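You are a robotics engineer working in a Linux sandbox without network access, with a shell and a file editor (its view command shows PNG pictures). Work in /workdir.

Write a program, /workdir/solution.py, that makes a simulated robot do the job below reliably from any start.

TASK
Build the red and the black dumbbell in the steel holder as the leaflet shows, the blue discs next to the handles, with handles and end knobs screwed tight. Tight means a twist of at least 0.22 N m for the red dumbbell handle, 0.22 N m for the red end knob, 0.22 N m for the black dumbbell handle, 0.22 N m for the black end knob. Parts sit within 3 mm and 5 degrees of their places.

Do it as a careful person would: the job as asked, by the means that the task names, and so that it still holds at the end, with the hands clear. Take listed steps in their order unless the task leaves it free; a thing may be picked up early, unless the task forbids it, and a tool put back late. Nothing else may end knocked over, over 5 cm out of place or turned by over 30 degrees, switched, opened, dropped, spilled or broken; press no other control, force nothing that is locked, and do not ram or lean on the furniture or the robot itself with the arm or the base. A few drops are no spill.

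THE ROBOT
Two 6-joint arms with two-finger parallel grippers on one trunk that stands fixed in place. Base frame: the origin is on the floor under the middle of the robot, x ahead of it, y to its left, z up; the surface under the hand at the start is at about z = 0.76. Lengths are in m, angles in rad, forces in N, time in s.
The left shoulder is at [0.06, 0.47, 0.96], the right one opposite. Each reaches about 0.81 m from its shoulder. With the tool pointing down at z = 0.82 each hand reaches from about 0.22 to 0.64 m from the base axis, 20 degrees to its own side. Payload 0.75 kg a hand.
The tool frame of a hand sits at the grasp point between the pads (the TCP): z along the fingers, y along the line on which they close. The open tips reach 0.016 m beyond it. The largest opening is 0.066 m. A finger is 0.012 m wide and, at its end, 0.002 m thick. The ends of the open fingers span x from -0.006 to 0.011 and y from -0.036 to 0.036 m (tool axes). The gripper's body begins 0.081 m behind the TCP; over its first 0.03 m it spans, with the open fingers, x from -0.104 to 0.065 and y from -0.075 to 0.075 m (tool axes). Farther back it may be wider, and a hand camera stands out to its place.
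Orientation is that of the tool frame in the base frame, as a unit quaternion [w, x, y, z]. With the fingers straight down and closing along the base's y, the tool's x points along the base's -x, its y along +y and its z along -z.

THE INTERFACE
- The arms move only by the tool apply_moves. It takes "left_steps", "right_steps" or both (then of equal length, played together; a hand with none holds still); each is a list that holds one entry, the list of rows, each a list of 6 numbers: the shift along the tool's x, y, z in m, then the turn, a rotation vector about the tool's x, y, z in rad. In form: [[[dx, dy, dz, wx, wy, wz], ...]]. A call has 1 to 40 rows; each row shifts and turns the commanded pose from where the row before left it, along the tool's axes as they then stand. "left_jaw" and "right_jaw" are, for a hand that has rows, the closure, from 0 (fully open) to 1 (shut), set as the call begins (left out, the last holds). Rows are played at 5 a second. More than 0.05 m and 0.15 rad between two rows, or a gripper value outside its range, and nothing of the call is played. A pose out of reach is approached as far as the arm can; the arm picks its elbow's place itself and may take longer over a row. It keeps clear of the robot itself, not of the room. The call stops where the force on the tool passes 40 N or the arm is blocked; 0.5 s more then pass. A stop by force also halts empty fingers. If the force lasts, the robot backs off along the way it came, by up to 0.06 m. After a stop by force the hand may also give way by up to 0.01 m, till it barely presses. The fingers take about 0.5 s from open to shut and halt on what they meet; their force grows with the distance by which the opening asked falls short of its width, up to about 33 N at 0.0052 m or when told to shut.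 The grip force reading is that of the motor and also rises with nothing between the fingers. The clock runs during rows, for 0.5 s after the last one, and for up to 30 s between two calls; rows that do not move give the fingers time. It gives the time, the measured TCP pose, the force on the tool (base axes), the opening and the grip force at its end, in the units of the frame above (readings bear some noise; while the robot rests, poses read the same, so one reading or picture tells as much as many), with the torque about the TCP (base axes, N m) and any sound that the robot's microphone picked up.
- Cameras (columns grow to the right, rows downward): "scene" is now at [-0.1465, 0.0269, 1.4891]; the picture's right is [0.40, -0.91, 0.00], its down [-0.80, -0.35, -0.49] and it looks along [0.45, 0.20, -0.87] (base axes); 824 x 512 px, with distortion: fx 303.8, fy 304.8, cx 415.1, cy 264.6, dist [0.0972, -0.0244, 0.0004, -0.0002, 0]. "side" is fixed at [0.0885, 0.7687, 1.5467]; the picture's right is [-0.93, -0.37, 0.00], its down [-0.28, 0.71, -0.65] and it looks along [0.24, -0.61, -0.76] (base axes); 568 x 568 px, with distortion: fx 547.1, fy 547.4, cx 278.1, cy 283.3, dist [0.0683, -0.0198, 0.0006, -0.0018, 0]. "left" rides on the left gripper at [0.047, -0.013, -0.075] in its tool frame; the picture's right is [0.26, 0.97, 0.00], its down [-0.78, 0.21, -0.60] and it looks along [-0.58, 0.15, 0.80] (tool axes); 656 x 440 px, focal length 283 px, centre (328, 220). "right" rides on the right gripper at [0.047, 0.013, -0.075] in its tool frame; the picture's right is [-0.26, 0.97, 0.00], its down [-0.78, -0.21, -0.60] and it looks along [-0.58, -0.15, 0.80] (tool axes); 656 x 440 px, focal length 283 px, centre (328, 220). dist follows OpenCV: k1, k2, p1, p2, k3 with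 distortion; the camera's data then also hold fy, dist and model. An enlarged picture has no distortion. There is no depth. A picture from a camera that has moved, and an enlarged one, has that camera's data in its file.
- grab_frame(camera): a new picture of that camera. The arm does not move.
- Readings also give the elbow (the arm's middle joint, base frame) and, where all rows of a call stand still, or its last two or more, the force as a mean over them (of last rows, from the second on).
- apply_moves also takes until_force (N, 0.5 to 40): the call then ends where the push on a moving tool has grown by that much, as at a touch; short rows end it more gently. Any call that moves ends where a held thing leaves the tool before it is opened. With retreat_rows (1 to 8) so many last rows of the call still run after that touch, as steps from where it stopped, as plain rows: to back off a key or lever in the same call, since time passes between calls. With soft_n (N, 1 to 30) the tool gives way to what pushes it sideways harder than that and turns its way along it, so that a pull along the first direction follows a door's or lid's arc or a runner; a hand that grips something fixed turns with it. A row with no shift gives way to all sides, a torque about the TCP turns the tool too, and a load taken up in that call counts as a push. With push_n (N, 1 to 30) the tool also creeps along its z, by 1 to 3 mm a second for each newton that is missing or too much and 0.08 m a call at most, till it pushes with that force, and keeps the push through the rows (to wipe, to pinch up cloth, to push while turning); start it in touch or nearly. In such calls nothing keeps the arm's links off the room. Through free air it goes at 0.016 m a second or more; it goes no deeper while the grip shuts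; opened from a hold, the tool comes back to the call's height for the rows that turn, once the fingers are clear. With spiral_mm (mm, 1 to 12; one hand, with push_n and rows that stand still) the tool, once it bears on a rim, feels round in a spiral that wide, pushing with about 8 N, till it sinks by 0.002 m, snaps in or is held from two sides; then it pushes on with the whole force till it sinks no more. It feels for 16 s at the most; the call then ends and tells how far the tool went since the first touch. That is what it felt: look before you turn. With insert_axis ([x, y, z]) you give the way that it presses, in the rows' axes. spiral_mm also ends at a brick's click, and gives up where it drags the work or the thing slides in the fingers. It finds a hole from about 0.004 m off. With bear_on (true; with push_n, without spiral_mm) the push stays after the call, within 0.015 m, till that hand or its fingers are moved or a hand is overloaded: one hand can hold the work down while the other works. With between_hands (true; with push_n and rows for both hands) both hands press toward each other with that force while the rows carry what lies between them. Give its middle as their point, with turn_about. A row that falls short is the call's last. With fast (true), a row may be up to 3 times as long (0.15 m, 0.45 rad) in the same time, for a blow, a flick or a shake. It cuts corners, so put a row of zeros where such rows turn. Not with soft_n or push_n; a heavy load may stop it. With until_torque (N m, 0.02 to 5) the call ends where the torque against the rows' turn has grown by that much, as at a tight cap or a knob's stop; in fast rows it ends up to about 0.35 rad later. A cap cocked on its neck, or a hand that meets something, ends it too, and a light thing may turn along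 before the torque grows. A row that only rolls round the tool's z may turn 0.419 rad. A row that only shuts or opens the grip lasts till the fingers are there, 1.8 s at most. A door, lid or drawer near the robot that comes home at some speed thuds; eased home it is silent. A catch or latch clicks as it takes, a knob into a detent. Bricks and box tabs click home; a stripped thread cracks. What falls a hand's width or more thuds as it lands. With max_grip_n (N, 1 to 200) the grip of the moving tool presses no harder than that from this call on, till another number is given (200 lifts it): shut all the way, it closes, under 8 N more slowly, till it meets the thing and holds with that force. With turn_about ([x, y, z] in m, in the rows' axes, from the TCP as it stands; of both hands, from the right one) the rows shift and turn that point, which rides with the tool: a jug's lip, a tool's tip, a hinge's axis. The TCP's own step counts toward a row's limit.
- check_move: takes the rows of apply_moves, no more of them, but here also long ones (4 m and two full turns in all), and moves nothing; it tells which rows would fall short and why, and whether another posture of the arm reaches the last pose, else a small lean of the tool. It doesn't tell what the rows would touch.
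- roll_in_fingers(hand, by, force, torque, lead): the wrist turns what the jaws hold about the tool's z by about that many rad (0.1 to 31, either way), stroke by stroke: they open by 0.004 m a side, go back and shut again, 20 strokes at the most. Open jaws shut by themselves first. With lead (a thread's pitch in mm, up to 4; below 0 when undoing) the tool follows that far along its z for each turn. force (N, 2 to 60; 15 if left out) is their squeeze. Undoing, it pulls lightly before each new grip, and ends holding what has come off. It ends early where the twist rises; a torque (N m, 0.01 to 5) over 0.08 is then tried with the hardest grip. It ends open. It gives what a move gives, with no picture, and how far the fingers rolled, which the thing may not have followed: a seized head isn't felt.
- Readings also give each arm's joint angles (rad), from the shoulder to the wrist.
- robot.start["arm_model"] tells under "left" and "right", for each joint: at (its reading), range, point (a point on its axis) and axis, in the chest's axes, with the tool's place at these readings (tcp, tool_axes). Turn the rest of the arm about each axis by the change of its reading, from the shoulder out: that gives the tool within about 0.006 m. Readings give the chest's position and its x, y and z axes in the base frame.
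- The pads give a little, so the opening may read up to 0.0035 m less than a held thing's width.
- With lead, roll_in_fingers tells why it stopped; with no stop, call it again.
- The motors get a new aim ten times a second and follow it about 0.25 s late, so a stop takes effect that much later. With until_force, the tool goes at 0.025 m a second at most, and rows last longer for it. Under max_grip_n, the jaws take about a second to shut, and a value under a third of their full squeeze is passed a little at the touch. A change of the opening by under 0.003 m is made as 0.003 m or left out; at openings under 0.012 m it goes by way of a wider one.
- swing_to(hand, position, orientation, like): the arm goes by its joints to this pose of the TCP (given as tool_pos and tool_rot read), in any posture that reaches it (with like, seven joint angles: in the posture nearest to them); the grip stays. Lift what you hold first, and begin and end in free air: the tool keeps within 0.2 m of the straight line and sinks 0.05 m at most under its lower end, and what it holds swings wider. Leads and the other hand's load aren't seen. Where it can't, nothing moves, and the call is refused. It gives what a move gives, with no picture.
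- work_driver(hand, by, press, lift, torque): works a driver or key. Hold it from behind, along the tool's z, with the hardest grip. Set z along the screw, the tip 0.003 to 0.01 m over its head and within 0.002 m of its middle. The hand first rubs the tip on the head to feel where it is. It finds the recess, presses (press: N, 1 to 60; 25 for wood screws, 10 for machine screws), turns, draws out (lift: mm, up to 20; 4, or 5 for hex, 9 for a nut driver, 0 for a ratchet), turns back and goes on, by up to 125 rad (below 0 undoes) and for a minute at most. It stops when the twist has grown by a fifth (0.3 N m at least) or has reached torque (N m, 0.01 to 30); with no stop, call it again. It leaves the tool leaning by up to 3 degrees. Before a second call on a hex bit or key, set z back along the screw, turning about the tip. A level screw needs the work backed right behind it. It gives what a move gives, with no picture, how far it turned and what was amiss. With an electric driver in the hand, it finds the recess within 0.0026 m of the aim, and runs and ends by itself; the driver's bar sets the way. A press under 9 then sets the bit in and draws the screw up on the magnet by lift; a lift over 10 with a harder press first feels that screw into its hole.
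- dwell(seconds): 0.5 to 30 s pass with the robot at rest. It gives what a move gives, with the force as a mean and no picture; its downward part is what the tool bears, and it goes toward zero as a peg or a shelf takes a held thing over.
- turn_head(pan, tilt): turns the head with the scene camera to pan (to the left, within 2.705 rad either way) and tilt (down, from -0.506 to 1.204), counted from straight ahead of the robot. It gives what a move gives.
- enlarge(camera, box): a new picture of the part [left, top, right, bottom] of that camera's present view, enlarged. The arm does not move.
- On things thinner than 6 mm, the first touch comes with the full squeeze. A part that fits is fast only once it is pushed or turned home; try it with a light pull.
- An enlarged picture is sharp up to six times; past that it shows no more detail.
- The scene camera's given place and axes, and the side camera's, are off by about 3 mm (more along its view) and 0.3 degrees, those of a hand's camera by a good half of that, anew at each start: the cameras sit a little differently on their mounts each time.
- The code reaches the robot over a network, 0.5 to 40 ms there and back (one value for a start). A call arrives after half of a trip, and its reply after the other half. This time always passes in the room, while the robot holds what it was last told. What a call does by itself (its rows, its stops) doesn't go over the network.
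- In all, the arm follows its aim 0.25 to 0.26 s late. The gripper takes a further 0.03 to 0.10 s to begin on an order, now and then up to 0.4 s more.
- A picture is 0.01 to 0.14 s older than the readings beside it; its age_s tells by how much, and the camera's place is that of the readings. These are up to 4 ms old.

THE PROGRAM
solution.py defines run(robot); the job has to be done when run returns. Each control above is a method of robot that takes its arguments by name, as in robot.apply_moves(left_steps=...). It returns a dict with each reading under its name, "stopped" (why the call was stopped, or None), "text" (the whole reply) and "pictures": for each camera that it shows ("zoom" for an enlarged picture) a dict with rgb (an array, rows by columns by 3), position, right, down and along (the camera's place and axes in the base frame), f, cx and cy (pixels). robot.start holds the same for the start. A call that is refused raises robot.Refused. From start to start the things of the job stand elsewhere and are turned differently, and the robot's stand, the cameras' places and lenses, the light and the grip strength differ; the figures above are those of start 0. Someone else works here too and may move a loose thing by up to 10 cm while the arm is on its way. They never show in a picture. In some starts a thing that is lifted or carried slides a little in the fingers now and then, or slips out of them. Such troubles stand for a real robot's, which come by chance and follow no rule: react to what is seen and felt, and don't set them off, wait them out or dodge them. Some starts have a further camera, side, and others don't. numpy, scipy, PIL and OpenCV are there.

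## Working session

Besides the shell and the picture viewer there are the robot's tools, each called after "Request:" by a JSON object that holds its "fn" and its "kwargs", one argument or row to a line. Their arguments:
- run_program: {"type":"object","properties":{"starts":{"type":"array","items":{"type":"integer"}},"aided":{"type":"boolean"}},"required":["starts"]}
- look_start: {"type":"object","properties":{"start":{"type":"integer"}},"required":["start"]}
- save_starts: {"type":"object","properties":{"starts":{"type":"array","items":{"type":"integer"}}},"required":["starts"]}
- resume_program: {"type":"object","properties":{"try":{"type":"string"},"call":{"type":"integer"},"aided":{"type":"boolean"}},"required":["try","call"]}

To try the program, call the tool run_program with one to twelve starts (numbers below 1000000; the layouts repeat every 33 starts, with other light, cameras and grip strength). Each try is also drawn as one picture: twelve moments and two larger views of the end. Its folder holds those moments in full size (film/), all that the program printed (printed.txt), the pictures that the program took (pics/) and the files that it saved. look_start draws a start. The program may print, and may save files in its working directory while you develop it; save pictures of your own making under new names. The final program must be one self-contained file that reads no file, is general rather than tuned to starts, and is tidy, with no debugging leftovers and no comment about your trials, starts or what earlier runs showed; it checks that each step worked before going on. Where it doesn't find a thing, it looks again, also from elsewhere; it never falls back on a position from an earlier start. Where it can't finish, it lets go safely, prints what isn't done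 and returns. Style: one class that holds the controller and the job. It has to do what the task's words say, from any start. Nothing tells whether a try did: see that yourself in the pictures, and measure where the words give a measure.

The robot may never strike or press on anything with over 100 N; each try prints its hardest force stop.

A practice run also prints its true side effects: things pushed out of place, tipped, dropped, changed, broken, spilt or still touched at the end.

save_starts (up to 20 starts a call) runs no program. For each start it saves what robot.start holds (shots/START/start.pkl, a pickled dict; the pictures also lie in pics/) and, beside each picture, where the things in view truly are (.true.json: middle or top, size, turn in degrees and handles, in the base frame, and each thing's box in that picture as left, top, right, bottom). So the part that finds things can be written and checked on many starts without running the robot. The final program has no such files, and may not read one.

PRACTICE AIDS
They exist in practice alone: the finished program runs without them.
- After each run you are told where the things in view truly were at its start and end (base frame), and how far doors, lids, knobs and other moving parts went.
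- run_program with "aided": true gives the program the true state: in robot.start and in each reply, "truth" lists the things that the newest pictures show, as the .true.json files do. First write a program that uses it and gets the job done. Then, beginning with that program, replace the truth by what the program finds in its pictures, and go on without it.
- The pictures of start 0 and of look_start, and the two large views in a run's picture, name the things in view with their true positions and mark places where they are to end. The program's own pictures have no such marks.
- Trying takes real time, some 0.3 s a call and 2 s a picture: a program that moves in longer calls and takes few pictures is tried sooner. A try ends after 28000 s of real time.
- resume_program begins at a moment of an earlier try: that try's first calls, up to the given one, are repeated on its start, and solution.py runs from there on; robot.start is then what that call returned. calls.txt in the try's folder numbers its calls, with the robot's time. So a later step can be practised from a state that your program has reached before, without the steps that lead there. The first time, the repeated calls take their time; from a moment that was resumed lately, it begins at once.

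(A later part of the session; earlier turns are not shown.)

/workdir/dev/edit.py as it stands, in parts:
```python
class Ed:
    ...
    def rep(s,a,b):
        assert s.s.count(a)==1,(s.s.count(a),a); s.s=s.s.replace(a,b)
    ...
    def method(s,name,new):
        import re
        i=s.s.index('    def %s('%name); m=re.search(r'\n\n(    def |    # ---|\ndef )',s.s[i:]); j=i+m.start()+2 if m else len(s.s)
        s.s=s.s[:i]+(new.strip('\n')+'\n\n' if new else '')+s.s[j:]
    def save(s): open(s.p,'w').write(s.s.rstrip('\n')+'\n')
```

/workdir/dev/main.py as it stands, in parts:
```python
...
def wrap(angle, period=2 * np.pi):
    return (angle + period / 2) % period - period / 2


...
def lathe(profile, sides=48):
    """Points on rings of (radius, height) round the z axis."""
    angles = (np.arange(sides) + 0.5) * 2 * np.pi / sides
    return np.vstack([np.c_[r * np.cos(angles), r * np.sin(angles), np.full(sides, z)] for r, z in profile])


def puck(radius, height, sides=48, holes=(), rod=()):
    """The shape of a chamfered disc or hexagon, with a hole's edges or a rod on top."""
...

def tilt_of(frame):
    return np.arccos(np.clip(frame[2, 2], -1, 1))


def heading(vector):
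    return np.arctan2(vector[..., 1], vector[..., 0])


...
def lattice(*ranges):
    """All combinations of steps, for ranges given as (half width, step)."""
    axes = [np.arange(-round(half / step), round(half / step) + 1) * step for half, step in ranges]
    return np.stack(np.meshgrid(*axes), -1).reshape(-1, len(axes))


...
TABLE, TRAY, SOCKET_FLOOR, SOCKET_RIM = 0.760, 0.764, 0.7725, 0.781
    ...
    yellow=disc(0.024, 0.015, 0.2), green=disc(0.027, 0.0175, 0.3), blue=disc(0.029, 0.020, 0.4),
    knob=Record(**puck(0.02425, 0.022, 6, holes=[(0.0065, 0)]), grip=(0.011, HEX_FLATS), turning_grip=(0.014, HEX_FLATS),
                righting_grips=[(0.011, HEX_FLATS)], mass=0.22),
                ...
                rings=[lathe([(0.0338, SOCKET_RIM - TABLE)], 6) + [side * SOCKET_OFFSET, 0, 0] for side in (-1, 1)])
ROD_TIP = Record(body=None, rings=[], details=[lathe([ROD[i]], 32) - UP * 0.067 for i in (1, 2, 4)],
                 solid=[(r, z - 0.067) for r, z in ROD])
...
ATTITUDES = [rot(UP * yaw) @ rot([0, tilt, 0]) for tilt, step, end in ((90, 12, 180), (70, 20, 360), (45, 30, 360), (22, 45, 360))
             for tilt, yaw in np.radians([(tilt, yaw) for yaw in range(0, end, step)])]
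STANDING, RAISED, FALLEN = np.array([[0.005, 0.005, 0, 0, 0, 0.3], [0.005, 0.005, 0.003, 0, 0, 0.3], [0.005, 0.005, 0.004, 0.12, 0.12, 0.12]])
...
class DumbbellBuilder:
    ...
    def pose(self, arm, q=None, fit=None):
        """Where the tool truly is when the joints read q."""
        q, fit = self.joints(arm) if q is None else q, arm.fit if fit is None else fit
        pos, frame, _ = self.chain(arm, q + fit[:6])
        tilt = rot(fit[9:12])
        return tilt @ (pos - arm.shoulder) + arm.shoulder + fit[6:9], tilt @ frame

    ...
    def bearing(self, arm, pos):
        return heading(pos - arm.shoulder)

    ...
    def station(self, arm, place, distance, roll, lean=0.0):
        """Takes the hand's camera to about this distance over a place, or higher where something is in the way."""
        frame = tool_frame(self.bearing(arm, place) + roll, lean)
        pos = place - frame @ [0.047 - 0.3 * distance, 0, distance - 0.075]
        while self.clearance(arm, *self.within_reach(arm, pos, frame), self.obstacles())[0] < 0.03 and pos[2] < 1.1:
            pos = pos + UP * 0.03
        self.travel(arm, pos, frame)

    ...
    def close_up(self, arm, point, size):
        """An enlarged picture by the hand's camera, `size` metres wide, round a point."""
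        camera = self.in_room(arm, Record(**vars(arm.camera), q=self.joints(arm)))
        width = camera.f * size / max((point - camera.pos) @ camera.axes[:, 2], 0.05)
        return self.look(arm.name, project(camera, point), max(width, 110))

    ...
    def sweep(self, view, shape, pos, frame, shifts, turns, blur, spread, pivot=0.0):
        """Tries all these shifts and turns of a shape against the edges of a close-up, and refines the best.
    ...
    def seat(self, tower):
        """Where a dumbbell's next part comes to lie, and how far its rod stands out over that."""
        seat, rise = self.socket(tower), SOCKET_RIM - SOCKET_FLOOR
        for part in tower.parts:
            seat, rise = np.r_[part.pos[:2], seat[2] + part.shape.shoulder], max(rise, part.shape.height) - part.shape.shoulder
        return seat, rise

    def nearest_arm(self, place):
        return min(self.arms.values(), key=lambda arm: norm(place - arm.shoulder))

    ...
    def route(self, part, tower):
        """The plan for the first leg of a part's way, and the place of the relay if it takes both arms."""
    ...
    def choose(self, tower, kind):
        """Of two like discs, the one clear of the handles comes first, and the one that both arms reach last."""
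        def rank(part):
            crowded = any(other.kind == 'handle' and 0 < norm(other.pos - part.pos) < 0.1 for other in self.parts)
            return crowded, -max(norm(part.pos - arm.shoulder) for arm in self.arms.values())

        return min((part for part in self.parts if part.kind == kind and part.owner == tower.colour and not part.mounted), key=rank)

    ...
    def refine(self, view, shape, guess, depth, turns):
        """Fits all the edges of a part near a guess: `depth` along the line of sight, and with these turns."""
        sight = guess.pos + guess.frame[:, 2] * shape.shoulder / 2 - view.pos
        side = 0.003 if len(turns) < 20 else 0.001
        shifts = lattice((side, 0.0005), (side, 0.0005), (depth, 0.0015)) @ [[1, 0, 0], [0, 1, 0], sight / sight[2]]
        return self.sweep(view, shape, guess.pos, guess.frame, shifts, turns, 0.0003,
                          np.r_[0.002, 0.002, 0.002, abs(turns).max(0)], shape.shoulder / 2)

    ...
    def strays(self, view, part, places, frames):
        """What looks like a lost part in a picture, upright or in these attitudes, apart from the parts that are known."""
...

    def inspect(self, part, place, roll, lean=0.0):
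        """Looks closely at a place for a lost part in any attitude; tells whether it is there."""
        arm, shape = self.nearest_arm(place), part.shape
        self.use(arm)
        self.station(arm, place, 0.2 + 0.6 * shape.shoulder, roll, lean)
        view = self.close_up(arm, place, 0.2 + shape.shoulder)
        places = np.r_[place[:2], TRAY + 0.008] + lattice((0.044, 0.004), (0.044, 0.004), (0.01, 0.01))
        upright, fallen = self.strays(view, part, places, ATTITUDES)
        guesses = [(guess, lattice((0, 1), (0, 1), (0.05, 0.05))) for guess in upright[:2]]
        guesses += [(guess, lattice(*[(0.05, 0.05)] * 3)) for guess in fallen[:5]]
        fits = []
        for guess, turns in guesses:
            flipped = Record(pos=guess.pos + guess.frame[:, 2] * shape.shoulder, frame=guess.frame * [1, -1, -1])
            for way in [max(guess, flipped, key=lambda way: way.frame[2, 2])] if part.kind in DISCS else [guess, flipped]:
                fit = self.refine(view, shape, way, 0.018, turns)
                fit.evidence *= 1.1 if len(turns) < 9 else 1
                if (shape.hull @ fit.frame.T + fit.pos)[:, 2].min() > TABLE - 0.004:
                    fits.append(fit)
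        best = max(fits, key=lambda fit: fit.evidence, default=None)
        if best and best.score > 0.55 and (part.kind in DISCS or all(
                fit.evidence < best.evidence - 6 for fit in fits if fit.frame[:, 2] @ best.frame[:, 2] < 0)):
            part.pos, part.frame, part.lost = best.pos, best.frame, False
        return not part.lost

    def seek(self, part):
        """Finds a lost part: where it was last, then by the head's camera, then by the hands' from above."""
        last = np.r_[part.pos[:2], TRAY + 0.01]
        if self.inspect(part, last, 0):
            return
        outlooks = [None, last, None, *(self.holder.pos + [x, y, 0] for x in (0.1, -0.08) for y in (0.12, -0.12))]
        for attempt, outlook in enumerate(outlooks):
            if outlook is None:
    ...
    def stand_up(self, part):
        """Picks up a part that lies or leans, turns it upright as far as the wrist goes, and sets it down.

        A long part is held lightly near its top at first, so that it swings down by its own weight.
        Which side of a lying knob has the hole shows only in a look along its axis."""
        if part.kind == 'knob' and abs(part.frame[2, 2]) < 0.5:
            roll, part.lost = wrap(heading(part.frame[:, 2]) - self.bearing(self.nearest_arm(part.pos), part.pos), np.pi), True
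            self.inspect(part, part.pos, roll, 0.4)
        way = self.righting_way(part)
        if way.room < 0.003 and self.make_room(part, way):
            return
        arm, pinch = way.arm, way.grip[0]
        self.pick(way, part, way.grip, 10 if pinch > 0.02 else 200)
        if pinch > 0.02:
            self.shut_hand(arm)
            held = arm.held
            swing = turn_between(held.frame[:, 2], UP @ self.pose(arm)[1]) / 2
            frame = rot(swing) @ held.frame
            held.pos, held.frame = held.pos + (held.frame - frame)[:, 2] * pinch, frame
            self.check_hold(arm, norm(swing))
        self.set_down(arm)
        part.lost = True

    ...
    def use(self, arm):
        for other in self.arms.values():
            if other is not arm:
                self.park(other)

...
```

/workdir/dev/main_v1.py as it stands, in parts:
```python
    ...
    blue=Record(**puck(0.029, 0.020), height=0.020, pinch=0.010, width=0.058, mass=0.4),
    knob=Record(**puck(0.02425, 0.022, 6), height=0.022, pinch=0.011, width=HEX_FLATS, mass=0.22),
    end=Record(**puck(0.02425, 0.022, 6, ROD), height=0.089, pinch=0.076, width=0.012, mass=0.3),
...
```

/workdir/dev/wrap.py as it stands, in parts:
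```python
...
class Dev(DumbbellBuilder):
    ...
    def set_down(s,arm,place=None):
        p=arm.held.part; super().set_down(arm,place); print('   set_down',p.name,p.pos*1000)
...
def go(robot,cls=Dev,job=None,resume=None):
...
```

```bash
cd /workdir; cat dev/wrap.py dev/drops.py dev/edit.py dev/t5.py dev/t6.py dev/stats.py dev/show.py dev/multi.py; ls runs | tail -20
```

```text
import sys,pickle,os,time,copy,traceback; sys.path.insert(0,'/workdir/dev')
from main import *
np.set_printoptions(precision=2,suppress=True,linewidth=220)
class Spy:
    """records calls, pictures and truth"""
    def __init__(s,robot,start=None,n=0):
        s.r=robot; s.start=dict(robot.start); s.Refused=robot.Refused; s.truth=robot.start.get('truth'); s.n=n; s.pic=None
        if start is not None:
            st=pickle.load(open(f'/workdir/shots/{start}/start.pkl','rb')); s.start['arm_model']=st['arm_model']; s.start['pictures']=st['pictures']
    def __getattr__(s,k):
        def f(**kw):
            r=getattr(s.r,k)(**kw); s.n+=1
            if r.get('pictures'):
                s.pic=list(r['pictures'].values())[0]
                if r.get('truth'): s.truth=r['truth']
            x=[l for l in r['text'].split('\n') if l and not l.startswith(('left_','right_','chest','head','clock','left joints','right joints','pictures','truth'))]
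            if x and k not in('enlarge','grab_frame'): print('   >>',s.n,str(x)[:300])
            return r
        return f
class Dev(DumbbellBuilder):
    def __init__(s,robot,start=None,n=0):
        s.log=[]; s.moves=[]; s.states={}; s.score=0; super().__init__(Spy(robot,start,n))
    def mark(s,*a):
        """state to resume from"""
        print(f'#{s.robot.n} t={s.reply["clock"]:.0f}',*a); s.states[s.robot.n]=pickle.dumps((s.arms,s.parts,s.holder,s.towers,s.bare_table,a))
    def restore(s,run):
        s.arms,s.parts,s.holder,s.towers,s.bare_table,a=pickle.loads(pickle.load(open(f'/workdir/runs/{run}/states.pkl','rb'))[s.robot.n])
        for p in s.parts: p.shape=KINDS[p.kind]
        return a
    def look(s,camera,*a,**k):
        v=super().look(camera,*a,**k); pic=dict(s.robot.pic); pic['rgb']=cv2.imencode('.jpg',pic['rgb'],[1,98,cv2.IMWRITE_JPEG_SAMPLING_FACTOR,cv2.IMWRITE_JPEG_SAMPLING_FACTOR_444])[1]
        f=sys._getframe(1); tag=f.f_code.co_name
        if tag=='close_up': tag=f.f_back.f_code.co_name
        arm=s.arms.get(camera)
        s.log.append(dict(tag=tag,cam=camera,n=s.robot.n,pic=pic,view={k:x for k,x in vars(v).items() if k not in('image','masks','clear')},truth=s.robot.truth,tracks=[],
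            pose=s.pose(arm) if arm else None,arm=s.lean_copy(arm) if arm else None,
            parts=[{k:x for k,x in vars(p).items() if k!='shape'} for p in s.parts],holder=s.holder and (s.holder.pos,s.holder.frame))); return v
    def lean_copy(s,arm):
        a=copy.copy(arm); a.mounts=[np.mean(arm.mounts,0)]
        if a.held: a.held=copy.copy(a.held); a.held.part=copy.copy(a.held.part)
        return a
    def track(s,view,shape,colour,pos,frame,spread,reach,pivot=0.0):
        r=super().track(view,shape,colour,pos,frame,spread,reach,pivot)
        if s.log and abs(view.f-s.log[-1]['view']['f'])<1e-6 and len(s.log[-1]['tracks'])<120: s.log[-1]['tracks'].append(dict(vpos=view.pos,vaxes=view.axes,shape=shape,colour=colour,pos=pos,frame=frame,spread=spread,reach=reach,out=r))
        return r
    def sweep(s,*a):
        r=super().sweep(*a); s.score=r.score; return r
    def command(s,arm,aims,*a,**k):
        try: return super().command(arm,aims,*a,**k)
        finally:
            r=s.reply; n=arm.name; f=sys._getframe(1); s.moves.append(dict(n=s.robot.n,by=f.f_code.co_name,by2=f.f_back.f_code.co_name,arm=n,aim=arm.aim,anchor=arm.anchor,lead=arm.lead,q=s.joints(arm),pose=s.pose(arm),F=np.r_[r[n+'_ft_force'],r[n+'_torque']],held=arm.held.part.kind if arm.held else None,t=r['clock'],gap=s.gap(arm)))
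    def align(s,arm,pos,frame,tol):
        n=s.robot.n; super().align(arm,pos,frame,tol); p,m=s.pose(arm); print('     align',s.robot.n-n,(p-pos)*1000,np.degrees(rotvec(m@frame.T)))
    def plumb(s,arm,height,*a):
        p0=s.pose(arm)[0]; r=super().plumb(arm,height,*a); print('     plumb %.0f lag %.1f'%((height-p0[2])*1000,r*1000),(s.pose(arm)[0]-p0)[:2]*1000); return r
    def report(s,what,part,p):
        c=part.pos+part.frame[:,2]*part.shape.height/2; t=s.true(c)
        print('   ',what,part.name,not part.lost,'%.2f'%s.score,'moved',(part.pos-p)*1000,'err',(c-t['centre'])*1000 if t else None,'tilt %.0f'%np.degrees(tilt_of(part.frame)),t and t['tilt'],'p',len(s.log)-1)
    def locate(s,arm,part,*a):
        p=part.pos
        try: return super().locate(arm,part,*a)
        finally: s.report('locate',part,p)
    def inspect(s,part,*a):
        p=part.pos
        try: return super().inspect(part,*a)
        finally: s.report('inspect',part,p)
    def check_hold(s,arm,*a):
        h=arm.held; p0,m0=h.pos,h.frame; r=super().check_hold(arm,*a); p,m=s.pose(arm); c=p+m@(h.pos+h.frame[:,2]*h.part.shape.height/2); t=s.true(c)
        print('    hold',h.pos is not p0,'%.2f'%s.score,h.pos*1000,'d',(h.pos-p0)*1000,np.degrees(rotvec(h.frame@m0.T)),'err',(c-t['centre'])*1000 if t else None,'tilt %.1f'%np.degrees(tilt_of(m@h.frame)),t and t['tilt'],'p',len(s.log)-1); return r
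    def find_tip(s,arm,e):
        r=super().find_tip(arm,e); print('    tip','%.2f'%s.score,None if r is None else (r-e)*1000,'p',len(s.log)-1); return r
    def pick(s,way,part,*a):
        print('   pick',way.arm.name,part.name,'lean %.0f roll %.0f cost %.1f'%(np.degrees(way.lean),np.degrees(wrap(way.yaw-s.bearing(way.arm,part.pos))),way.cost)); r=super().pick(way,part,*a); print('    gap',s.gap(way.arm)); return r
    def set_down(s,arm,place=None):
        p=arm.held.part; super().set_down(arm,place); print('   set_down',p.name,p.pos*1000)
    def stand_up(s,part):
        print('   stand_up',part.name,part.pos*1000,part.frame[:,2]); return super().stand_up(part)
    def review(s):
        p=s.holder.pos; super().review(); print('   review holder moved',(s.holder.pos-p)*1000,'p',len(s.log)-1)
    def mount(s,part,tower):
        s.mark(len(s.towers['red'].parts)+len(s.towers['black'].parts),tower.colour,part.kind); return super().mount(part,tower)
    def calibrate(s,arm):
        super().calibrate(arm); print(np.degrees(arm.fit[:6]),arm.fit[6:9]*1000,np.degrees(arm.fit[9:12]),arm.fit[12:15]*1000,np.degrees(arm.fit[15:]))
    def let_go(s):
        print('   let_go',s.robot.n,'p',len(s.log)); s.save(); return super().let_go()
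    def save(s): pickle.dump(dict(log=s.log,moves=s.moves),open('log.pkl','wb')); pickle.dump(s.states,open('states.pkl','wb'))
    def true(s,pos,name='',tol=.015):
        T=[t for t in s.robot.truth or [] if name in t['name'] and norm(np.array(t['centre'])-pos)<tol]
        return min(T,key=lambda t:norm(np.array(t['centre'])-pos),default=None)
def go(robot,cls=Dev,job=None,resume=None):
    b=cls(robot,*resume[1:]) if resume else cls(robot)
    try:
        if resume: b.restore(resume[0])
        if job: job(b)
        else: b.build()
    except Exception as e:
        print('ERROR',b.robot.n,traceback.format_exc()[-900:])
    finally:
        try: b.look('scene',np.array([412,256]),500)
        finally: b.save(); print('END',b.robot.n,'cpu %.0f'%time.process_time(),[len(t.parts) for t in b.towers.values()])
    return b
from wrap import *
def drop(b,arm,rng,low,high):
    part=arm.held.part; p,m=b.pose(arm); share=rng.uniform(.2,.9)
    goal=p+(b.holder.pos-p)*share+np.r_[rng.uniform(-.04,.04,2),0]; goal[2]=TRAY+rng.uniform(low,high)+norm(arm.held.pos)
    yaw=b.bearing(arm,goal)+rng.uniform(-.5,.5); tilt=rng.uniform(.1,.6); a=rng.uniform(0,7); frame=rot(tilt*np.array([np.cos(a),np.sin(a),0]))@tool_frame(yaw)
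    while b.clearance(arm,*b.within_reach(arm,goal,frame),b.obstacles())[0]<.03: goal[2]+=.02
    b.travel(arm,goal,frame); p,m=b.pose(arm); print('!drop',part.name,(p+m@arm.held.pos)*1000,'tilt %.0f'%np.degrees(tilt))
    b.command(arm,[arm.aim]*6,jaw=0)
    try: b.command(arm,[arm.aim]*4,jaw=1)
    except RuntimeError as e: print(e)
def recover(b,part):
    for _ in range(6):
        if part.lost: b.seek(part)
        if tilt_of(part.frame)>.1: b.stand_up(part); continue
        way=min((b.posture(arm,part.pos+UP*part.shape.grip[0],.03,lean,b.around(part.pos),b.grip_yaws(part)) for arm in b.arms.values() for lean in LEANS),key=lambda w:w.cost)
        b.pick(way,part,part.shape.grip); b.set_down(way.arm); return
    raise RuntimeError('no recovery')
def job(b):
    rng=np.random.default_rng(int(b.robot.start['left_tool_pos'][0]*1e4+b.robot.start['right_tool_pos'][1]*1e5+1e6)); b.prepare()
    import main; main.ATTEMPTS=3
    for kind in rng.permutation(['end','handle','knob',rng.choice(DISCS)]):
        part=b.choose(b.towers[rng.choice(['red','black'])],kind); b.mark(part.name)
        try:
            b.let_go()
            way=min((b.posture(arm,part.pos+UP*part.shape.grip[0],.03,lean,b.around(part.pos),b.grip_yaws(part)) for arm in b.arms.values() for lean in LEANS),key=lambda w:w.cost)
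            b.pick(way,part,part.shape.grip); drop(b,way.arm,rng,.05,.12 if kind in('end','handle') else .22)
            b.let_go(); b.review(); b.mark('recover',part.name)
            b.persist(recover,b,part); print('!recovered',part.name)
        except RuntimeError as e: print('!failed',part.name,e)
        b.save()
    b.let_go()
class Ed:
    def __init__(s,p='/workdir/dev/main.py'): s.p=p; s.s=open(p).read()
    def rep(s,a,b):
        assert s.s.count(a)==1,(s.s.count(a),a); s.s=s.s.replace(a,b)
    def cut(s,start,end,new):
        assert s.s.count(start)==1,(s.s.count(start),start)
        i=s.s.index(start); j=s.s.index(end,i) if end else len(s.s); s.s=s.s[:i]+new+s.s[j:]
    def method(s,name,new):
        import re
        i=s.s.index('    def %s('%name); m=re.search(r'\n\n(    def |    # ---|\ndef )',s.s[i:]); j=i+m.start()+2 if m else len(s.s)
        s.s=s.s[:i]+(new.strip('\n')+'\n\n' if new else '')+s.s[j:]
    def save(s): open(s.p,'w').write(s.s.rstrip('\n')+'\n')
# replays inspect on logged pictures
import sys,time,glob; sys.path.insert(0,'/workdir/dev')
from show import *
from wrap import Dev
D=Dev.__new__(Dev); D.robot=Record(truth=None); D.score=0; ims=[]; names=[]; D.felt=[]
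D.use=D.station=lambda *a:None
for run in sys.argv[1:]:
    L=load(run)['log']
    for i,l in enumerate(L):
        if l['tag']!='inspect': continue
        D.parts=[Record(**p,shape=KINDS[p['kind']]) for p in l['parts']]; lost=[p for p in D.parts if p.lost]
        nxt=L[min(i+1,len(L)-1)]['parts']; part=lost[0]; old=[p for p in nxt if p['name']==part.name and norm(p['slot']-part.slot)<1e-6][0]
        v=view(l); l['tracks']=[]; D.log=[l]; D.close_up=lambda *a:v; D.nearest_arm=lambda p:l['arm']; D.robot.truth=l['truth']
        ray=v.axes@np.r_[(np.array(v.clear.shape[::-1])/2-v.centre)/v.f,1]; place=v.pos+ray*(TRAY+.012-v.pos[2])/ray[2]
        t0=time.time(); ok=DumbbellBuilder.inspect(D,part,place,0); t=D.true(part.pos+part.frame[:,2]*part.shape.height/2)
        F=[t['out'] for t in l['tracks'] if hasattr(t['out'],'evidence')]; b=max(F,key=lambda f:f.evidence,default=None); mg=b and b.evidence-max([f.evidence for f in F if f.frame[:,2]@b.frame[:,2]<0],default=-99)
        if ok and (b.score<.65 or mg<15) or not ok and b and b.score>.45: print('   ',run,i,part.name[:12],ok,'%.2f margin %.0f tilt %.0f'%(b.score,mg,np.degrees(tilt_of(b.frame))))
        if ok==old['lost'] or ok and (norm(part.pos-old['pos'])>.002 or norm(part.frame[:,2]-old['frame'][:,2])>.05):
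            print(run,i,part.name[:12],ok,'tilt %.0f'%np.degrees(tilt_of(part.frame)),'old',not old['lost'],'%.0f'%np.degrees(tilt_of(old['frame'])),'true',t and t['tilt'],(part.pos-old['pos'])*1000,'%.1fs'%(time.time()-t0)); im=rgb(l); draw(im,v,part.shape,part); ims.append(im); names.append(f'{run} {i}')
if ims: mont(ims[:24],'dev/m1.png',5,360,names[:24])
import sys,time,glob; sys.path.insert(0,'/workdir/dev')
from show import *
from wrap import Dev
D=Dev.__new__(Dev); D.robot=Record(truth=None); D.score=0; D.felt=[]; D.use=D.station=lambda *a:None
L=load(sys.argv[1])['log']; i=int(sys.argv[2]); l=L[i]
D.parts=[Record(**p,shape=KINDS[p['kind']]) for p in l['parts']]; part=[p for p in D.parts if p.lost][0]
def show(T):
    for t in T:
        if hasattr(t['out'],'evidence'): o=t['out']; print('  ',t['pos']*1000,o.pos*1000,o.frame[:,2],'%.2f %.0f'%(o.score,o.evidence))
show(l['tracks'])
v=view(l); l['tracks']=[]; D.log=[l]; D.close_up=lambda *a:v; D.nearest_arm=lambda p:l['arm']
ray=v.axes@np.r_[(np.array(v.clear.shape[::-1])/2-v.centre)/v.f,1]; place=v.pos+ray*(TRAY+.012-v.pos[2])/ray[2]; print(place)
print(DumbbellBuilder.inspect(D,part,place,0)); show(l['tracks'])
import sys,re,glob,numpy as np
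np.set_printoptions(precision=1,suppress=True,linewidth=200)
num=lambda s:[float(x) for x in re.findall(r'-?\d+\.?\d*(?:e-?\d+)?',s)]
for f in sorted(sum((glob.glob(f'/workdir/runs/{a}*/printed.txt') for a in sys.argv[1:]),[])):
    print('==',f.split('/')[-2]); step='';lift=0;first=False;prev=''; last=''
    def out(*a):
        global last
        print(step if step!=last else '   ',*a); last=step
    for l in open(f):
        l=l.rstrip()
        if l.startswith('#'): step=l
        if l.strip().startswith('pick'): lift+=1; first=True; pk=l.strip()
        m=re.match(r'\s+hold (\w+) (\S+) \[(.*?)\] d \[(.*?)\] \[(.*?)\]',l)
        if m:
            d,r=np.array(num(m[4])),np.array(num(m[5]))
            if m[1]=='False' or float(m[2])<.65 or np.linalg.norm(d)>(3 if first else 1) or np.linalg.norm(r)>(2.5 if first else 1): out('lift',lift,'first' if first else 'later','hold',m[1],m[2],d,r,l[l.rindex('p'):])
            first=False
        m=re.match(r'\s+locate (.*) (True|False) (\S+) moved \[(.*?)\]',l)
        if m and (m[2]=='False' or float(m[3])<.65 or np.linalg.norm(num(m[4]))>6): out(l.strip()[:130])
        m=re.match(r'\s+tip (\S+) (.*) p',l)
        if m and (float(m[1])<.5 or np.linalg.norm(num(m[2]))>3.5): out(l.strip())
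        m=re.match(r'\s+plumb (-\d+) lag (\S+) (.*)',l)
        if m and (abs(float(m[2]))>7 or np.linalg.norm(num(m[3]))>3.5): out('|',prev.strip()[:40],'|',l.strip())
        if l.strip().startswith(('ERROR','END','Trace','!','Trouble','Giving','Not done','inspect','stand_up','review')): out(l[:200])
        if '>>' in l and 'torque grew' not in l: out(l[:200])
        prev=l
import sys,pickle; sys.path.insert(0,'/workdir/dev')
from main import *
from showlog import mont
np.set_printoptions(precision=2,suppress=True,linewidth=220)
def load(run): return pickle.load(open(f'/workdir/runs/{run}/log.pkl','rb'))
def rgb(l): return cv2.imdecode(l['pic']['rgb'],1)
B=DumbbellBuilder.__new__(DumbbellBuilder); B.towers={c:Record(colour=c,parts=[],side=0) for c in('red','black')}; B.felt=[]; B.parts=[]
def view(l,hide=True):
    v=B.new_view({**l['pic'],'rgb':rgb(l)}); vars(v).update(l['view'])
    if hide and l['arm']: B.hide_fingers(B.on_tool(l['arm'],v),v.gap)
    return v
def dots(im,uv,col,r=1):
    for u in uv:
        if abs(u).max()<5000: cv2.circle(im,tuple((u*16).round().astype(int).tolist()),int(12*r),col,-1,cv2.LINE_AA,4)
def draw(im,v,sh,o,colour=None,k=1):
    sc=lambda u:(u+.5)*k-.5
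    for c,_,_ in B.curves(sh,colour,True):
        dots(im,sc(project(v,B.contour(v,sh,c,o.pos,o.frame,40)[0]@o.frame.T+o.pos)),(255,0,255))
    if getattr(o,'support',0): dots(im,sc(o.pixels),(0,255,255),.7)
    u=sc(project(v,o.pos)); cv2.putText(im,'%.2f %.2f'%(getattr(o,'support',0),getattr(o,'score',0)),(int(np.clip(u[0],0,im.shape[1]-40)),int(np.clip(u[1],12,im.shape[0]))),0,.45,(255,255,255),1)
def overlay(l,k=1,minsup=0.0):
    im=cv2.resize(rgb(l),None,fx=k,fy=k,interpolation=cv2.INTER_CUBIC); T=l['tracks']
    if l['tag'] in('locate','check_hold'): T=T[-1:]
    if l['tag']=='inspect': T=sorted([t for t in T if hasattr(t['out'],'evidence')],key=lambda t:t['out'].evidence)[-1:] or T
    for t in T:
        if t['out'].support>=minsup: draw(im,Record(**{**l['view'],'pos':t['vpos'],'axes':t['vaxes']}),t['shape'],t['out'],t['colour'],k)
    return im
if __name__=='__main__':
    L=load(sys.argv[1])['log']; sel=sys.argv[4:]; raw='raw' in sel
    I=[i for i,l in enumerate(L) if l['tag'] in sel or str(i) in sel or str(i-len(L)) in sel or not sel]; w=int(sys.argv[3])
    mont([rgb(L[i]) if raw else overlay(L[i],max(1,w/rgb(L[i]).shape[1]),0.5 if L[i]['cam']=='scene' else 0) for i in I],'/workdir/dev/m1.png',int(sys.argv[2]),w,[f"{i} {L[i]['tag']} #{L[i]['n']}" for i in I])
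import sys; sys.path.insert(0,'/workdir/dev')
from show import *
# multi.py cols width run:i,j,k ...   (suffix r = raw)
ims=[];names=[]
for a in sys.argv[3:]:
    run,I=a.split(':'); L=load(run)['log']
    for i in I.split(','):
        l=L[int(i.rstrip('r'))]; ims.append(rgb(l) if i.endswith('r') else overlay(l,1,0.5 if l['cam']=='scene' else 0)); names.append(f"{run} {i} {l['tag']}")
mont(ims,'/workdir/dev/m1.png',int(sys.argv[1]),int(sys.argv[2]),names)
021_start0
022_start0
023_start0
024_start0
025_start0
026_start0
027_start0
027_start1
027_start19
027_start2
027_start24
027_start4
028_start0
028_start2
029_start0
029_start3
029_start4
029_start6
029_start7
029_start9
```

```bash
cd /workdir; python3 - <<'E'
s=open('dev/wrap.py').read()
s=s.replace("""    def set_down(s,arm,place=None):
        p=arm.held.part; super().set_down(arm,place);""","""    def set_down(s,arm,*a,**k):
        p=arm.held.part; super().set_down(arm,*a,**k);""")
open('dev/wrap.py','w').write(s)
E
python3 dev/t6.py 029_start9 63; time python3 dev/t5.py 029_start0 029_start3 029_start4 029_start6 029_start7 029_start9; cat dev/plans.py
```

```text
   [303.19 -94.88 791.89] [303.59 -95.08 790.8 ] [0.4  0.92 0.01] 0.67 52
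   [353.22  18.57 792.2 ] [353.06  18.64 792.27] [-0.4  -0.92 -0.01] 0.60 49
   [303.22 -94.89 791.89] [303.58 -95.07 790.8 ] [0.4  0.92 0.01] 0.68 53
   [353.25  18.57 792.06] [353.13  18.61 792.24] [-0.4  -0.92 -0.01] 0.64 59
   [346.54  18.91 805.94] [347.29  18.92 805.22] [-0.45 -0.86  0.23] 0.35 -12
   [292.06 -84.48 830.74] [293.46 -85.09 828.09] [ 0.47  0.85 -0.25] 0.38 -3
   [296.14 -97.   805.66] [295.7  -96.54 807.72] [ 0.43  0.9  -0.04] 0.45 10
   [348.99  15.78 805.34] [348.57  16.   804.98] [-0.42 -0.91 -0.02] 0.37 -6
[ 0.34 -0.04  0.78]
False
   [298.02 -97.17 800.5 ] [297.33 -97.11 805.68] [ 0.41  0.91 -0.01] 0.43 6
   [354.17  16.3  784.48] [354.37  16.53 784.23] [-0.41 -0.91  0.06] 0.48 22
   [299.56 -97.8  798.91] [298.7  -97.56 803.29] [0.4  0.92 0.02] 0.41 2
   [353.72  16.99 787.04] [353.96  17.53 787.23] [-0.4  -0.92 -0.01] 0.50 28
   [358.27  22.98 779.44] [358.38  23.07 779.43] [-0.44 -0.87  0.22] 0.34 -15
   [299.6  -82.64 815.61] [300.15 -83.43 813.8 ] [ 0.47  0.85 -0.25] 0.42 4
   [358.31  18.31 776.52] [358.12  18.06 776.67] [-0.47 -0.82  0.32] 0.30 -27
   [293.3  -84.9  830.22] [294.16 -85.6  826.56] [ 0.47  0.85 -0.25] 0.37 -6
   [303.62 -92.5  798.9 ] [302.61 -92.2  799.03] [0.36 0.93 0.09] 0.43 5
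   [345.78  23.45 813.42] [346.58  23.16 813.5 ] [-0.35 -0.93 -0.15] 0.49 23
    029_start0 27 black knob True 0.81 margin 7 tilt 0
    029_start3 29 red handle False 0.50 margin 27 tilt 70
    029_start4 40 red knob False 0.80 margin 2 tilt 90
029_start4 40 red knob False tilt 0 old True 90 true None [ -5.68  18.72 -20.23] 4.4s
    029_start4 48 red knob True 0.85 margin 11 tilt 90
    029_start4 56 red knob True 0.83 margin 7 tilt 90
    029_start6 27 red knob True 0.84 margin 12 tilt 0
029_start9 25 black knob True tilt 180 old True 174 true None [-0.36  0.46  2.16] 5.5s
    029_start9 33 black knob True 0.92 margin 14 tilt 0
029_start9 33 black knob True tilt 0 old True 12 true None [-3.04  3.89  3.58] 4.9s
    029_start9 37 black knob True 0.90 margin 13 tilt 0
029_start9 37 black knob True tilt 0 old True 15 true None [-3.61  4.77  6.74] 5.0s
    029_start9 63 black handle False 0.50 margin 23 tilt 91
029_start9 63 black handle False tilt 0 old True 90 true None [ 95.61  40.79 -28.24] 5.7s
029_start9 74 green disc o True tilt 0 old True 44 true 0 [-4.81  6.1   1.23] 3.2s
import sys,time; sys.path.insert(0,'/workdir/dev')
from cal import *
def parts_from_truth(b,start):
    T=pnp.things(start); H=[t for t in T if 'holder' in t['name']][0]
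    b.holder=Record(pos=np.r_[H['centre'][:2],TABLE],frame=rot(UP*np.radians(H['yaw'])))
    P=[]
    def add(kind,colour,owner,xy,yaw): 
        p=np.r_[xy[:2],TRAY]; P.append(Record(name=f'{owner} {kind}',kind=kind,shape=KINDS[kind],colour=colour,owner=owner,pos=p,slot=p,frame=rot(UP*yaw),lost=False,mounted=False))
    ends={c:[t for t in T if t['name']==c+' dumbbell end'] for c in('red','black')}
    if not all(ends.values()): return None
    for c in ends:
        e=ends[c][0]; yaw=np.radians(e['yaw']); row=rot(UP*yaw)[:,0]; p=np.array(e['centre']); row=row*np.sign(row@(p-b.holder.pos))
        if abs(row[1])<.8: print('row?',row)
        add('end',c,c,p,yaw); add('handle',c,c,p+row*.088,yaw); add('knob',c,c,p-row*.088,yaw)
    for t in T:
        if 'disc' in t['name']:
            k=dict(small='yellow',middle='green',large='blue')[t['name'].split()[0]]
            add(k,k,min(ends,key=lambda c:norm(np.array(ends[c][0]['centre'])-t['centre'])),np.array(t['centre']),0)
    b.parts=P; return len(P)==18
if __name__=='__main__':
  for start in map(int,sys.argv[1:]) if sys.argv[1:] else range(33):
    b=setup(start)
    if not parts_from_truth(b,start): print(start,'incomplete',len(b.parts)); continue
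    s=np.sign(b.holder.frame[1,0]); b.towers['red'].side=s; b.towers['black'].side=-s; out=[]; t0=time.time()
    for kind in LEAFLET:
        for tw in b.towers.values():
            part=b.choose(tw,kind); cost,way,place=b.route(part,tw); o=f'{tw.colour[0]}{kind[:2]}'
            if place is not None:
                o+=f"[{way.arm.name[0]}{np.degrees(way.lean):.0f} {way.cost:.1f}{'^' if place[2]>.77 else '_'}]"; part.pos=place; cost,way,place=b.route(part,tw)
                if place is not None: o+='AGAIN'
            o+=f'{way.arm.name[0]}{np.degrees(way.lean):.0f} {cost:.1f}'
            if cost>1.2 or '[' in o and float(o.split(' ')[1][:3])>1.2 or sys.argv[1:]: out.append(o)
            part.pos=b.seat(tw)[0]; part.mounted=True; tw.parts.append(part)
    print(start,' | '.join(out),'t%.0f'%(time.time()-t0))
real	4m20.152s
user	3m57.655s
sys	0m14.255s
```

```bash
cd /workdir; python3 dev/multi.py 3 600 029_start9:63r,63 029_start3:29r,29 029_start4:40r,56r; grep -n "inspect" runs/029_start9/printed.txt | head -30
```

```text
18:    inspect black knob False 0.83 moved [0. 0. 0.] err None tilt 0 None p 23
19:    inspect black knob True 0.77 moved [132.63  64.58  15.38] err None tilt 174 None p 25
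35:    inspect black knob True 0.86 moved [  0.09 -10.47  20.29] err None tilt 90 None p 29
51:    inspect black knob True 0.71 moved [-3.88 -9.6  -3.63] err None tilt 12 None p 33
66:    inspect black knob True 0.73 moved [ 3.02 -3.84 -7.17] err None tilt 15 None p 37
82:    inspect black knob True 0.68 moved [-0.43 -0.27 -0.29] err None tilt 0 None p 42
111:    inspect black end False 0.80 moved [0. 0. 0.] err None tilt 0 None p 48
112:    inspect black end True 0.58 moved [-93.95 -21.41  17.48] err [-0.4  -5.6   0.52] tilt 90 90 p 50
127:    inspect black end True 0.71 moved [ 0.   -0.02 -0.83] err [-0.25 -5.95 -1.33] tilt 0 0 p 55
156:    inspect black handle False 0.78 moved [0. 0. 0.] err None tilt 0 None p 61
157:    inspect black handle True 0.37 moved [-95.61 -40.79  28.24] err None tilt 90 None p 63
173:    inspect black handle True 0.51 moved [-0.74 -0.45  0.39] err None tilt 0 None p 68
201:    inspect green disc of the black dumbbell True 0.57 moved [ 3.36 -9.07 -5.65] err [ 1.   -7.71 -4.3 ] tilt 44 0 p 74
219:    inspect green disc of the black dumbbell True 0.91 moved [-2.11  3.68 -0.26] err [-0.71 -6.07 -0.51] tilt 0 0 p 78
```

View /workdir/dev/m1.png

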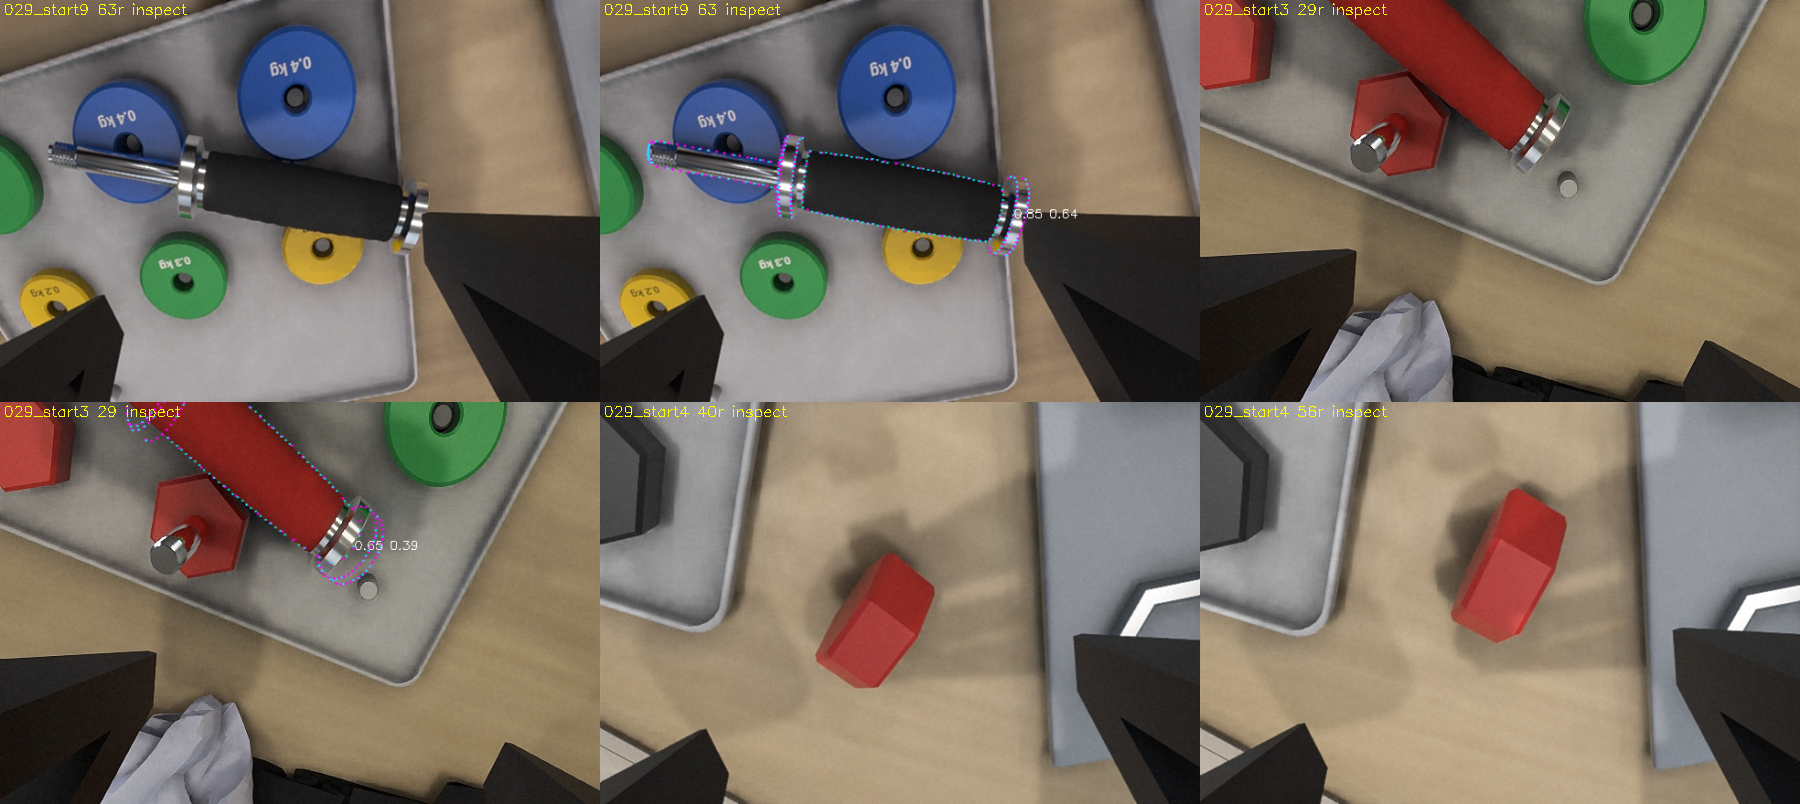

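```bash
cd /workdir; cp dev/main.py dev/main_v3.py; python3 - <<'E'
import sys; sys.path.insert(0,'dev')
from edit import Ed
e=Ed()
e.rep("knob=Record(**puck(0.02425, 0.022, 6, holes=[(0.0065, 0)]),","knob=Record(**puck(0.02425, 0.022, 6),")
e.rep("""ROD_TIP = Record(""","""KNOB_HOLE = Record(body=None, rings=[lathe([(0.0065, 0)])], details=[], solid=[])
ROD_TIP = Record(""")
e.method('inspect','''
    def inspect(self, part, place, roll, lean=0.0):
        """Looks closely at a place for a lost part in any attitude; tells whether it is there."""
        arm, shape, sway = self.nearest_arm(place), part.shape, lattice(*[(0.05, 0.05)] * 3)
        self.use(arm)
        self.station(arm, place, 0.2 + 0.6 * shape.shoulder, roll, lean)
        view = self.close_up(arm, place, 0.2 + shape.shoulder)
        places = np.r_[place[:2], TRAY + 0.008] + lattice((0.044, 0.004), (0.044, 0.004), (0.01, 0.01))
        upright, fallen = self.strays(view, part, places, ATTITUDES)
        guesses = [(guess, lattice((0, 1), (0, 1), (0.05, 0.05))) for guess in upright[:2]] + [(guess, sway) for guess in fallen[:5]]
        two_ended, fits = shape.height > shape.shoulder, []
        for guess, turns in guesses:
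            ways = [guess, flipped(shape, guess)]
            for way in ways if two_ended else [max(ways, key=lambda way: way.frame[2, 2])]:
                fit = self.refine(view, shape, way, 0.018, turns)
                if turns is sway and fit.score > 0.4:
                    fit = self.refine(view, shape, fit, 0.009, sway / 2)
                fit.evidence *= 1 if turns is sway else 1.1
                if (shape.hull @ fit.frame.T + fit.pos)[:, 2].min() > TABLE - 0.004:
                    fits.append(fit)
        best = max(fits, key=lambda fit: fit.evidence, default=None)
        if not best or best.score < 0.55 or two_ended and any(
                fit.evidence > best.evidence - 6 for fit in fits if fit.frame[:, 2] @ best.frame[:, 2] < 0):
            return False
        if part.kind == 'knob':
            facing, averted = sorted([best, flipped(shape, best)], key=lambda way: norm(way.pos - view.pos))
            hole = self.sweep(view, KNOB_HOLE, facing.pos, facing.frame, lattice(*[(0.001, 0.0005)] * 3), np.zeros((1, 3)), 0.0003, STANDING / 20)
            best = facing if hole.score > 0.5 else averted
        part.pos, part.frame, part.lost = best.pos, best.frame, False
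        return True
''')
e.rep('''def tilt_of(frame):''','''def flipped(shape, pose):
    """The pose in which a part's body fills the same room the other way up."""
    return Record(pos=pose.pos + pose.frame[:, 2] * shape.shoulder, frame=pose.frame * [1, -1, -1])


def tilt_of(frame):''')
e.rep('''            roll, part.lost = wrap(heading(part.frame[:, 2]) - self.bearing(self.nearest_arm(part.pos), part.pos), np.pi), True
            self.inspect(part, part.pos, roll, 0.4)
''','''            roll, part.lost = wrap(heading(part.frame[:, 2]) - self.bearing(self.nearest_arm(part.pos), part.pos), np.pi), True
            if not any(self.inspect(part, part.pos, roll + offset, 0.4) for offset in (0, 0.4, -0.4)):
                return
''')
e.save()
s=open('dev/t5.py').read()
s=s.replace("F=[t['out'] for t in l['tracks'] if hasattr(t['out'],'evidence')];","H=[t['out'].score for t in l['tracks'] if t['shape'] is KNOB_HOLE]; H and print('      hole',run,i,part.name,'%.2f'%H[0],'tilt %.0f'%np.degrees(tilt_of(part.frame)))\n        F=[t['out'] for t in l['tracks'] if hasattr(t['out'],'evidence') and t['shape'] is not KNOB_HOLE];")
open('dev/t5.py','w').write(s)
E
(python3 dev/t5.py 029_start0 029_start3 029_start4 > /tmp/a.txt &  python3 dev/t5.py  029_start6 029_start7 029_start9 > /tmp/b.txt; wait); cat /tmp/a.txt /tmp/b.txt
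```

```text
      hole 029_start0 23 black knob 0.91 tilt 90
      hole 029_start0 27 black knob 0.05 tilt 0
      hole 029_start3 23 black knob 0.01 tilt 0
    029_start3 29 red handle False 0.51 margin 28 tilt 68
      hole 029_start4 36 red knob 0.98 tilt 180
      hole 029_start4 40 red knob 0.60 tilt 90
      hole 029_start4 44 red knob 0.98 tilt 180
      hole 029_start4 48 red knob 0.86 tilt 90
      hole 029_start4 52 red knob 0.98 tilt 180
      hole 029_start4 56 red knob 0.82 tilt 90
      hole 029_start4 61 red knob 0.98 tilt 180
      hole 029_start4 65 red knob 0.91 tilt 90
      hole 029_start4 69 red knob 0.06 tilt 0
      hole 029_start4 72 red knob 0.05 tilt 0
029_start4 90 red handle True tilt 1 old True 0 true 0 [ 0.43 -0.31 -3.85] 2.5s
      hole 029_start6 23 red knob 0.05 tilt 24
      hole 029_start6 27 red knob 0.06 tilt 0
      hole 029_start7 55 black knob 0.06 tilt 0
      hole 029_start9 25 black knob 0.83 tilt 180
029_start9 25 black knob True tilt 180 old True 174 true None [-0.38  0.51  2.34] 4.1s
      hole 029_start9 29 black knob 0.82 tilt 90
      hole 029_start9 33 black knob 0.06 tilt 0
029_start9 33 black knob True tilt 0 old True 12 true None [-3.04  3.89  3.58] 3.8s
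      hole 029_start9 37 black knob 0.04 tilt 0
029_start9 37 black knob True tilt 0 old True 15 true None [-3.61  4.77  6.74] 3.7s
      hole 029_start9 42 black knob 0.02 tilt 0
029_start9 74 green disc o True tilt 0 old True 44 true 0 [-4.81  6.1   1.23] 4.3s
```

```bash
cd /workdir; python3 - <<'E'
s=open('dev/plans.py').read()
i=s.index("            part=b.choose(tw,kind); cost")
j=s.index("            part.pos=b.seat(tw)[0]")
s=s[:i]+'''            part=b.choose(tw,kind); way,place=b.route(part,tw); o=f'{tw.colour[0]}{kind[:2]}'; worst=way.cost; room=way.room
            if place is not None:
                o+=f"[{way.arm.name[0]}{np.degrees(way.lean):.0f} {way.cost:.1f}{'^' if place[2]>.77 else '_'}]"; part.pos=place; way,place=b.route(part,tw); nrel+=1
                if place is not None: o+='AGAIN'
            worst=max(worst,way.cost); room=min(room,way.room)
            o+=f'{way.arm.name[0]}{np.degrees(way.lean):.0f} {way.cost:.1f} room {room*1000:.0f}'
            if worst>2.2 or room<.008 or sys.argv[1:]: out.append(o)
'''+s[j:]
s=s.replace("out=[]; t0","out=[]; nrel=0; t0").replace("print(start,' | '","print(start,'relays',nrel,' | '")
open('dev/plans.py','w').write(s)
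E
cat dev/cal.py | head -30; timeout 550 python3 dev/plans.py
```

```text
import sys; sys.path.insert(0,'/workdir/dev')
from show import *
import pnp
def setup(start):
    st=pickle.load(open(f'/workdir/shots/{start}/start.pkl','rb')); return DumbbellBuilder(Record(start=st))
def hview(b,arm,l):
    v=view(l)
    for side in (-1,1): b.hide(b.on_tool(arm,v),np.vstack([corners((-0.002, 0, 0.016), (0.008, 0.003, 0.016)), corners((-0.012, 0, -0.04), (0.027, 0.025, -0.04))])*[1,side,1]+[0,side*v.gap/2,0])
    return v
if __name__=='__main__':
    D=load(sys.argv[1]); L=D['log']; b=setup(int(sys.argv[2])); v=view(L[0]); b.holder=b.spot_holder(v); b.parts=b.identify(v)
    print([ (p.name,p.pos*1000) for p in b.parts if p.kind=='handle'])
    discs=[p for p in b.parts if p.kind in DISCS]
    for arm in b.arms.values():
        V=[hview(b,arm,l) for l in L if l['cam']==arm.name and l['tag']=='calibrate']
        if not V: continue
        for it in range(3):
            S=[(v,b.sight_discs(arm,v,discs),b.sight_fingertips(arm,v)) for v in V]; err,pl=b.adjust(arm,S,discs)
        print(arm.name,err,[len(s[1]) for s in S]); print(np.degrees(arm.fit[:6]),arm.fit[6:9]*1000,np.degrees(arm.fit[9:12]),arm.fit[12:15]*1000,np.degrees(arm.fit[15:]))
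        for v,seen,(P,U,N) in S:
            w=b.in_room(arm,v); out=[]
            for d,m in seen:
                p=np.r_[pl[[x is d for x in discs].index(True)],TRAY]; f=b.track(w,d.shape,d.colour,p,np.eye(3),np.array([.005,.005,.005,1e-4,1e-4,1e-4]),.003); out.append((f.pos-p)*1000)
            if out: print('  ',len(out),np.mean(out,0),np.std(out,0),'fing',((project(b.on_tool(arm,v),P)-U)*N).sum(1)[[0,-1]])
0 relays 6 bgr[r0 0.1_]l0 0.4 room 8 t4
1 relays 6  t4
row? [ 1.   -0.02  0.  ]
2 relays 6 bgr[r0 2.9_]l8 0.5 room -10 | bkn[r0 0.5_]l0 0.2 room 7 t4
3 relays 7  t4
4 relays 6  t4
5 relays 3  t3
6 relays 6  t4
7 relays 6  t4
8 relays 6  t4
9 relays 6  t4
10 relays 6  t4
11 relays 3  t3
12 relays 7 bgr[r0 0.1_]l14 1.6 room 8 | bye[r0 0.1_]l14 1.7 room 8 t4
13 relays 5 ben[r8 1.6^]l0 0.0 room 7 | bknl26 3.9 room 9 t4
14 relays 6  t4
15 relays 6  t4
16 relays 6  t4
17 relays 6 ben[r8 1.6^]l0 0.0 room 7 | bkn[r20 2.7_]l0 0.0 room 18 t5
18 relays 6  t4
19 relays 4 ben[r8 1.6^]l0 0.0 room 7 | bknl20 2.3 room 32 t4
20 relays 6  t4
21 relays 5 ben[r8 1.6^]l0 0.0 room 7 | bknl26 3.5 room 14 t5
22 relays 6  t4
23 relays 6  t4
row? [-0.62 -0.79 -0.  ]
24 relays 6  t4
25 relays 7 rkn[l0 0.1_]r8 1.7 room -1 t4
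26 relays 4 ben[r8 1.6^]l0 0.0 room 7 | bknl20 2.4 room 12 t4
27 relays 7  t4
28 relays 6 ben[r20 3.7^]l0 0.0 room 4 | bkn[r32 5.5_]l0 0.1 room 23 t5
row? [ 0.97  0.22 -0.  ]
29 relays 7 benr0 0.9 room 7 | bknr0 1.3 room -0 t4
30 relays 3  t3
31 relays 5 ben[r8 1.6^]l0 0.0 room 7 | bknl26 4.5 room 5 t5
row? [ 0.75 -0.66 -0.  ]
32 relays 5  t3
```

```bash
cd /workdir; cat > solution.py <<'E'
import sys; sys.path.insert(0,'/workdir/dev')
from wrap import *
def run(robot): go(robot)
E
cp dev/main.py dev/main_v3.py
nohup sh -c 'for i in $(seq 1 200); do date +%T; free -m | sed -n 2p; ps -eo rss,args | grep -c "[p]ython"; sleep 60; done' > /tmp/mem.log 2>&1 &
sleep 1; cat /tmp/mem.log
```

```text
18:54:10
Mem:            3984         262        3807          13          76        3721
1
```

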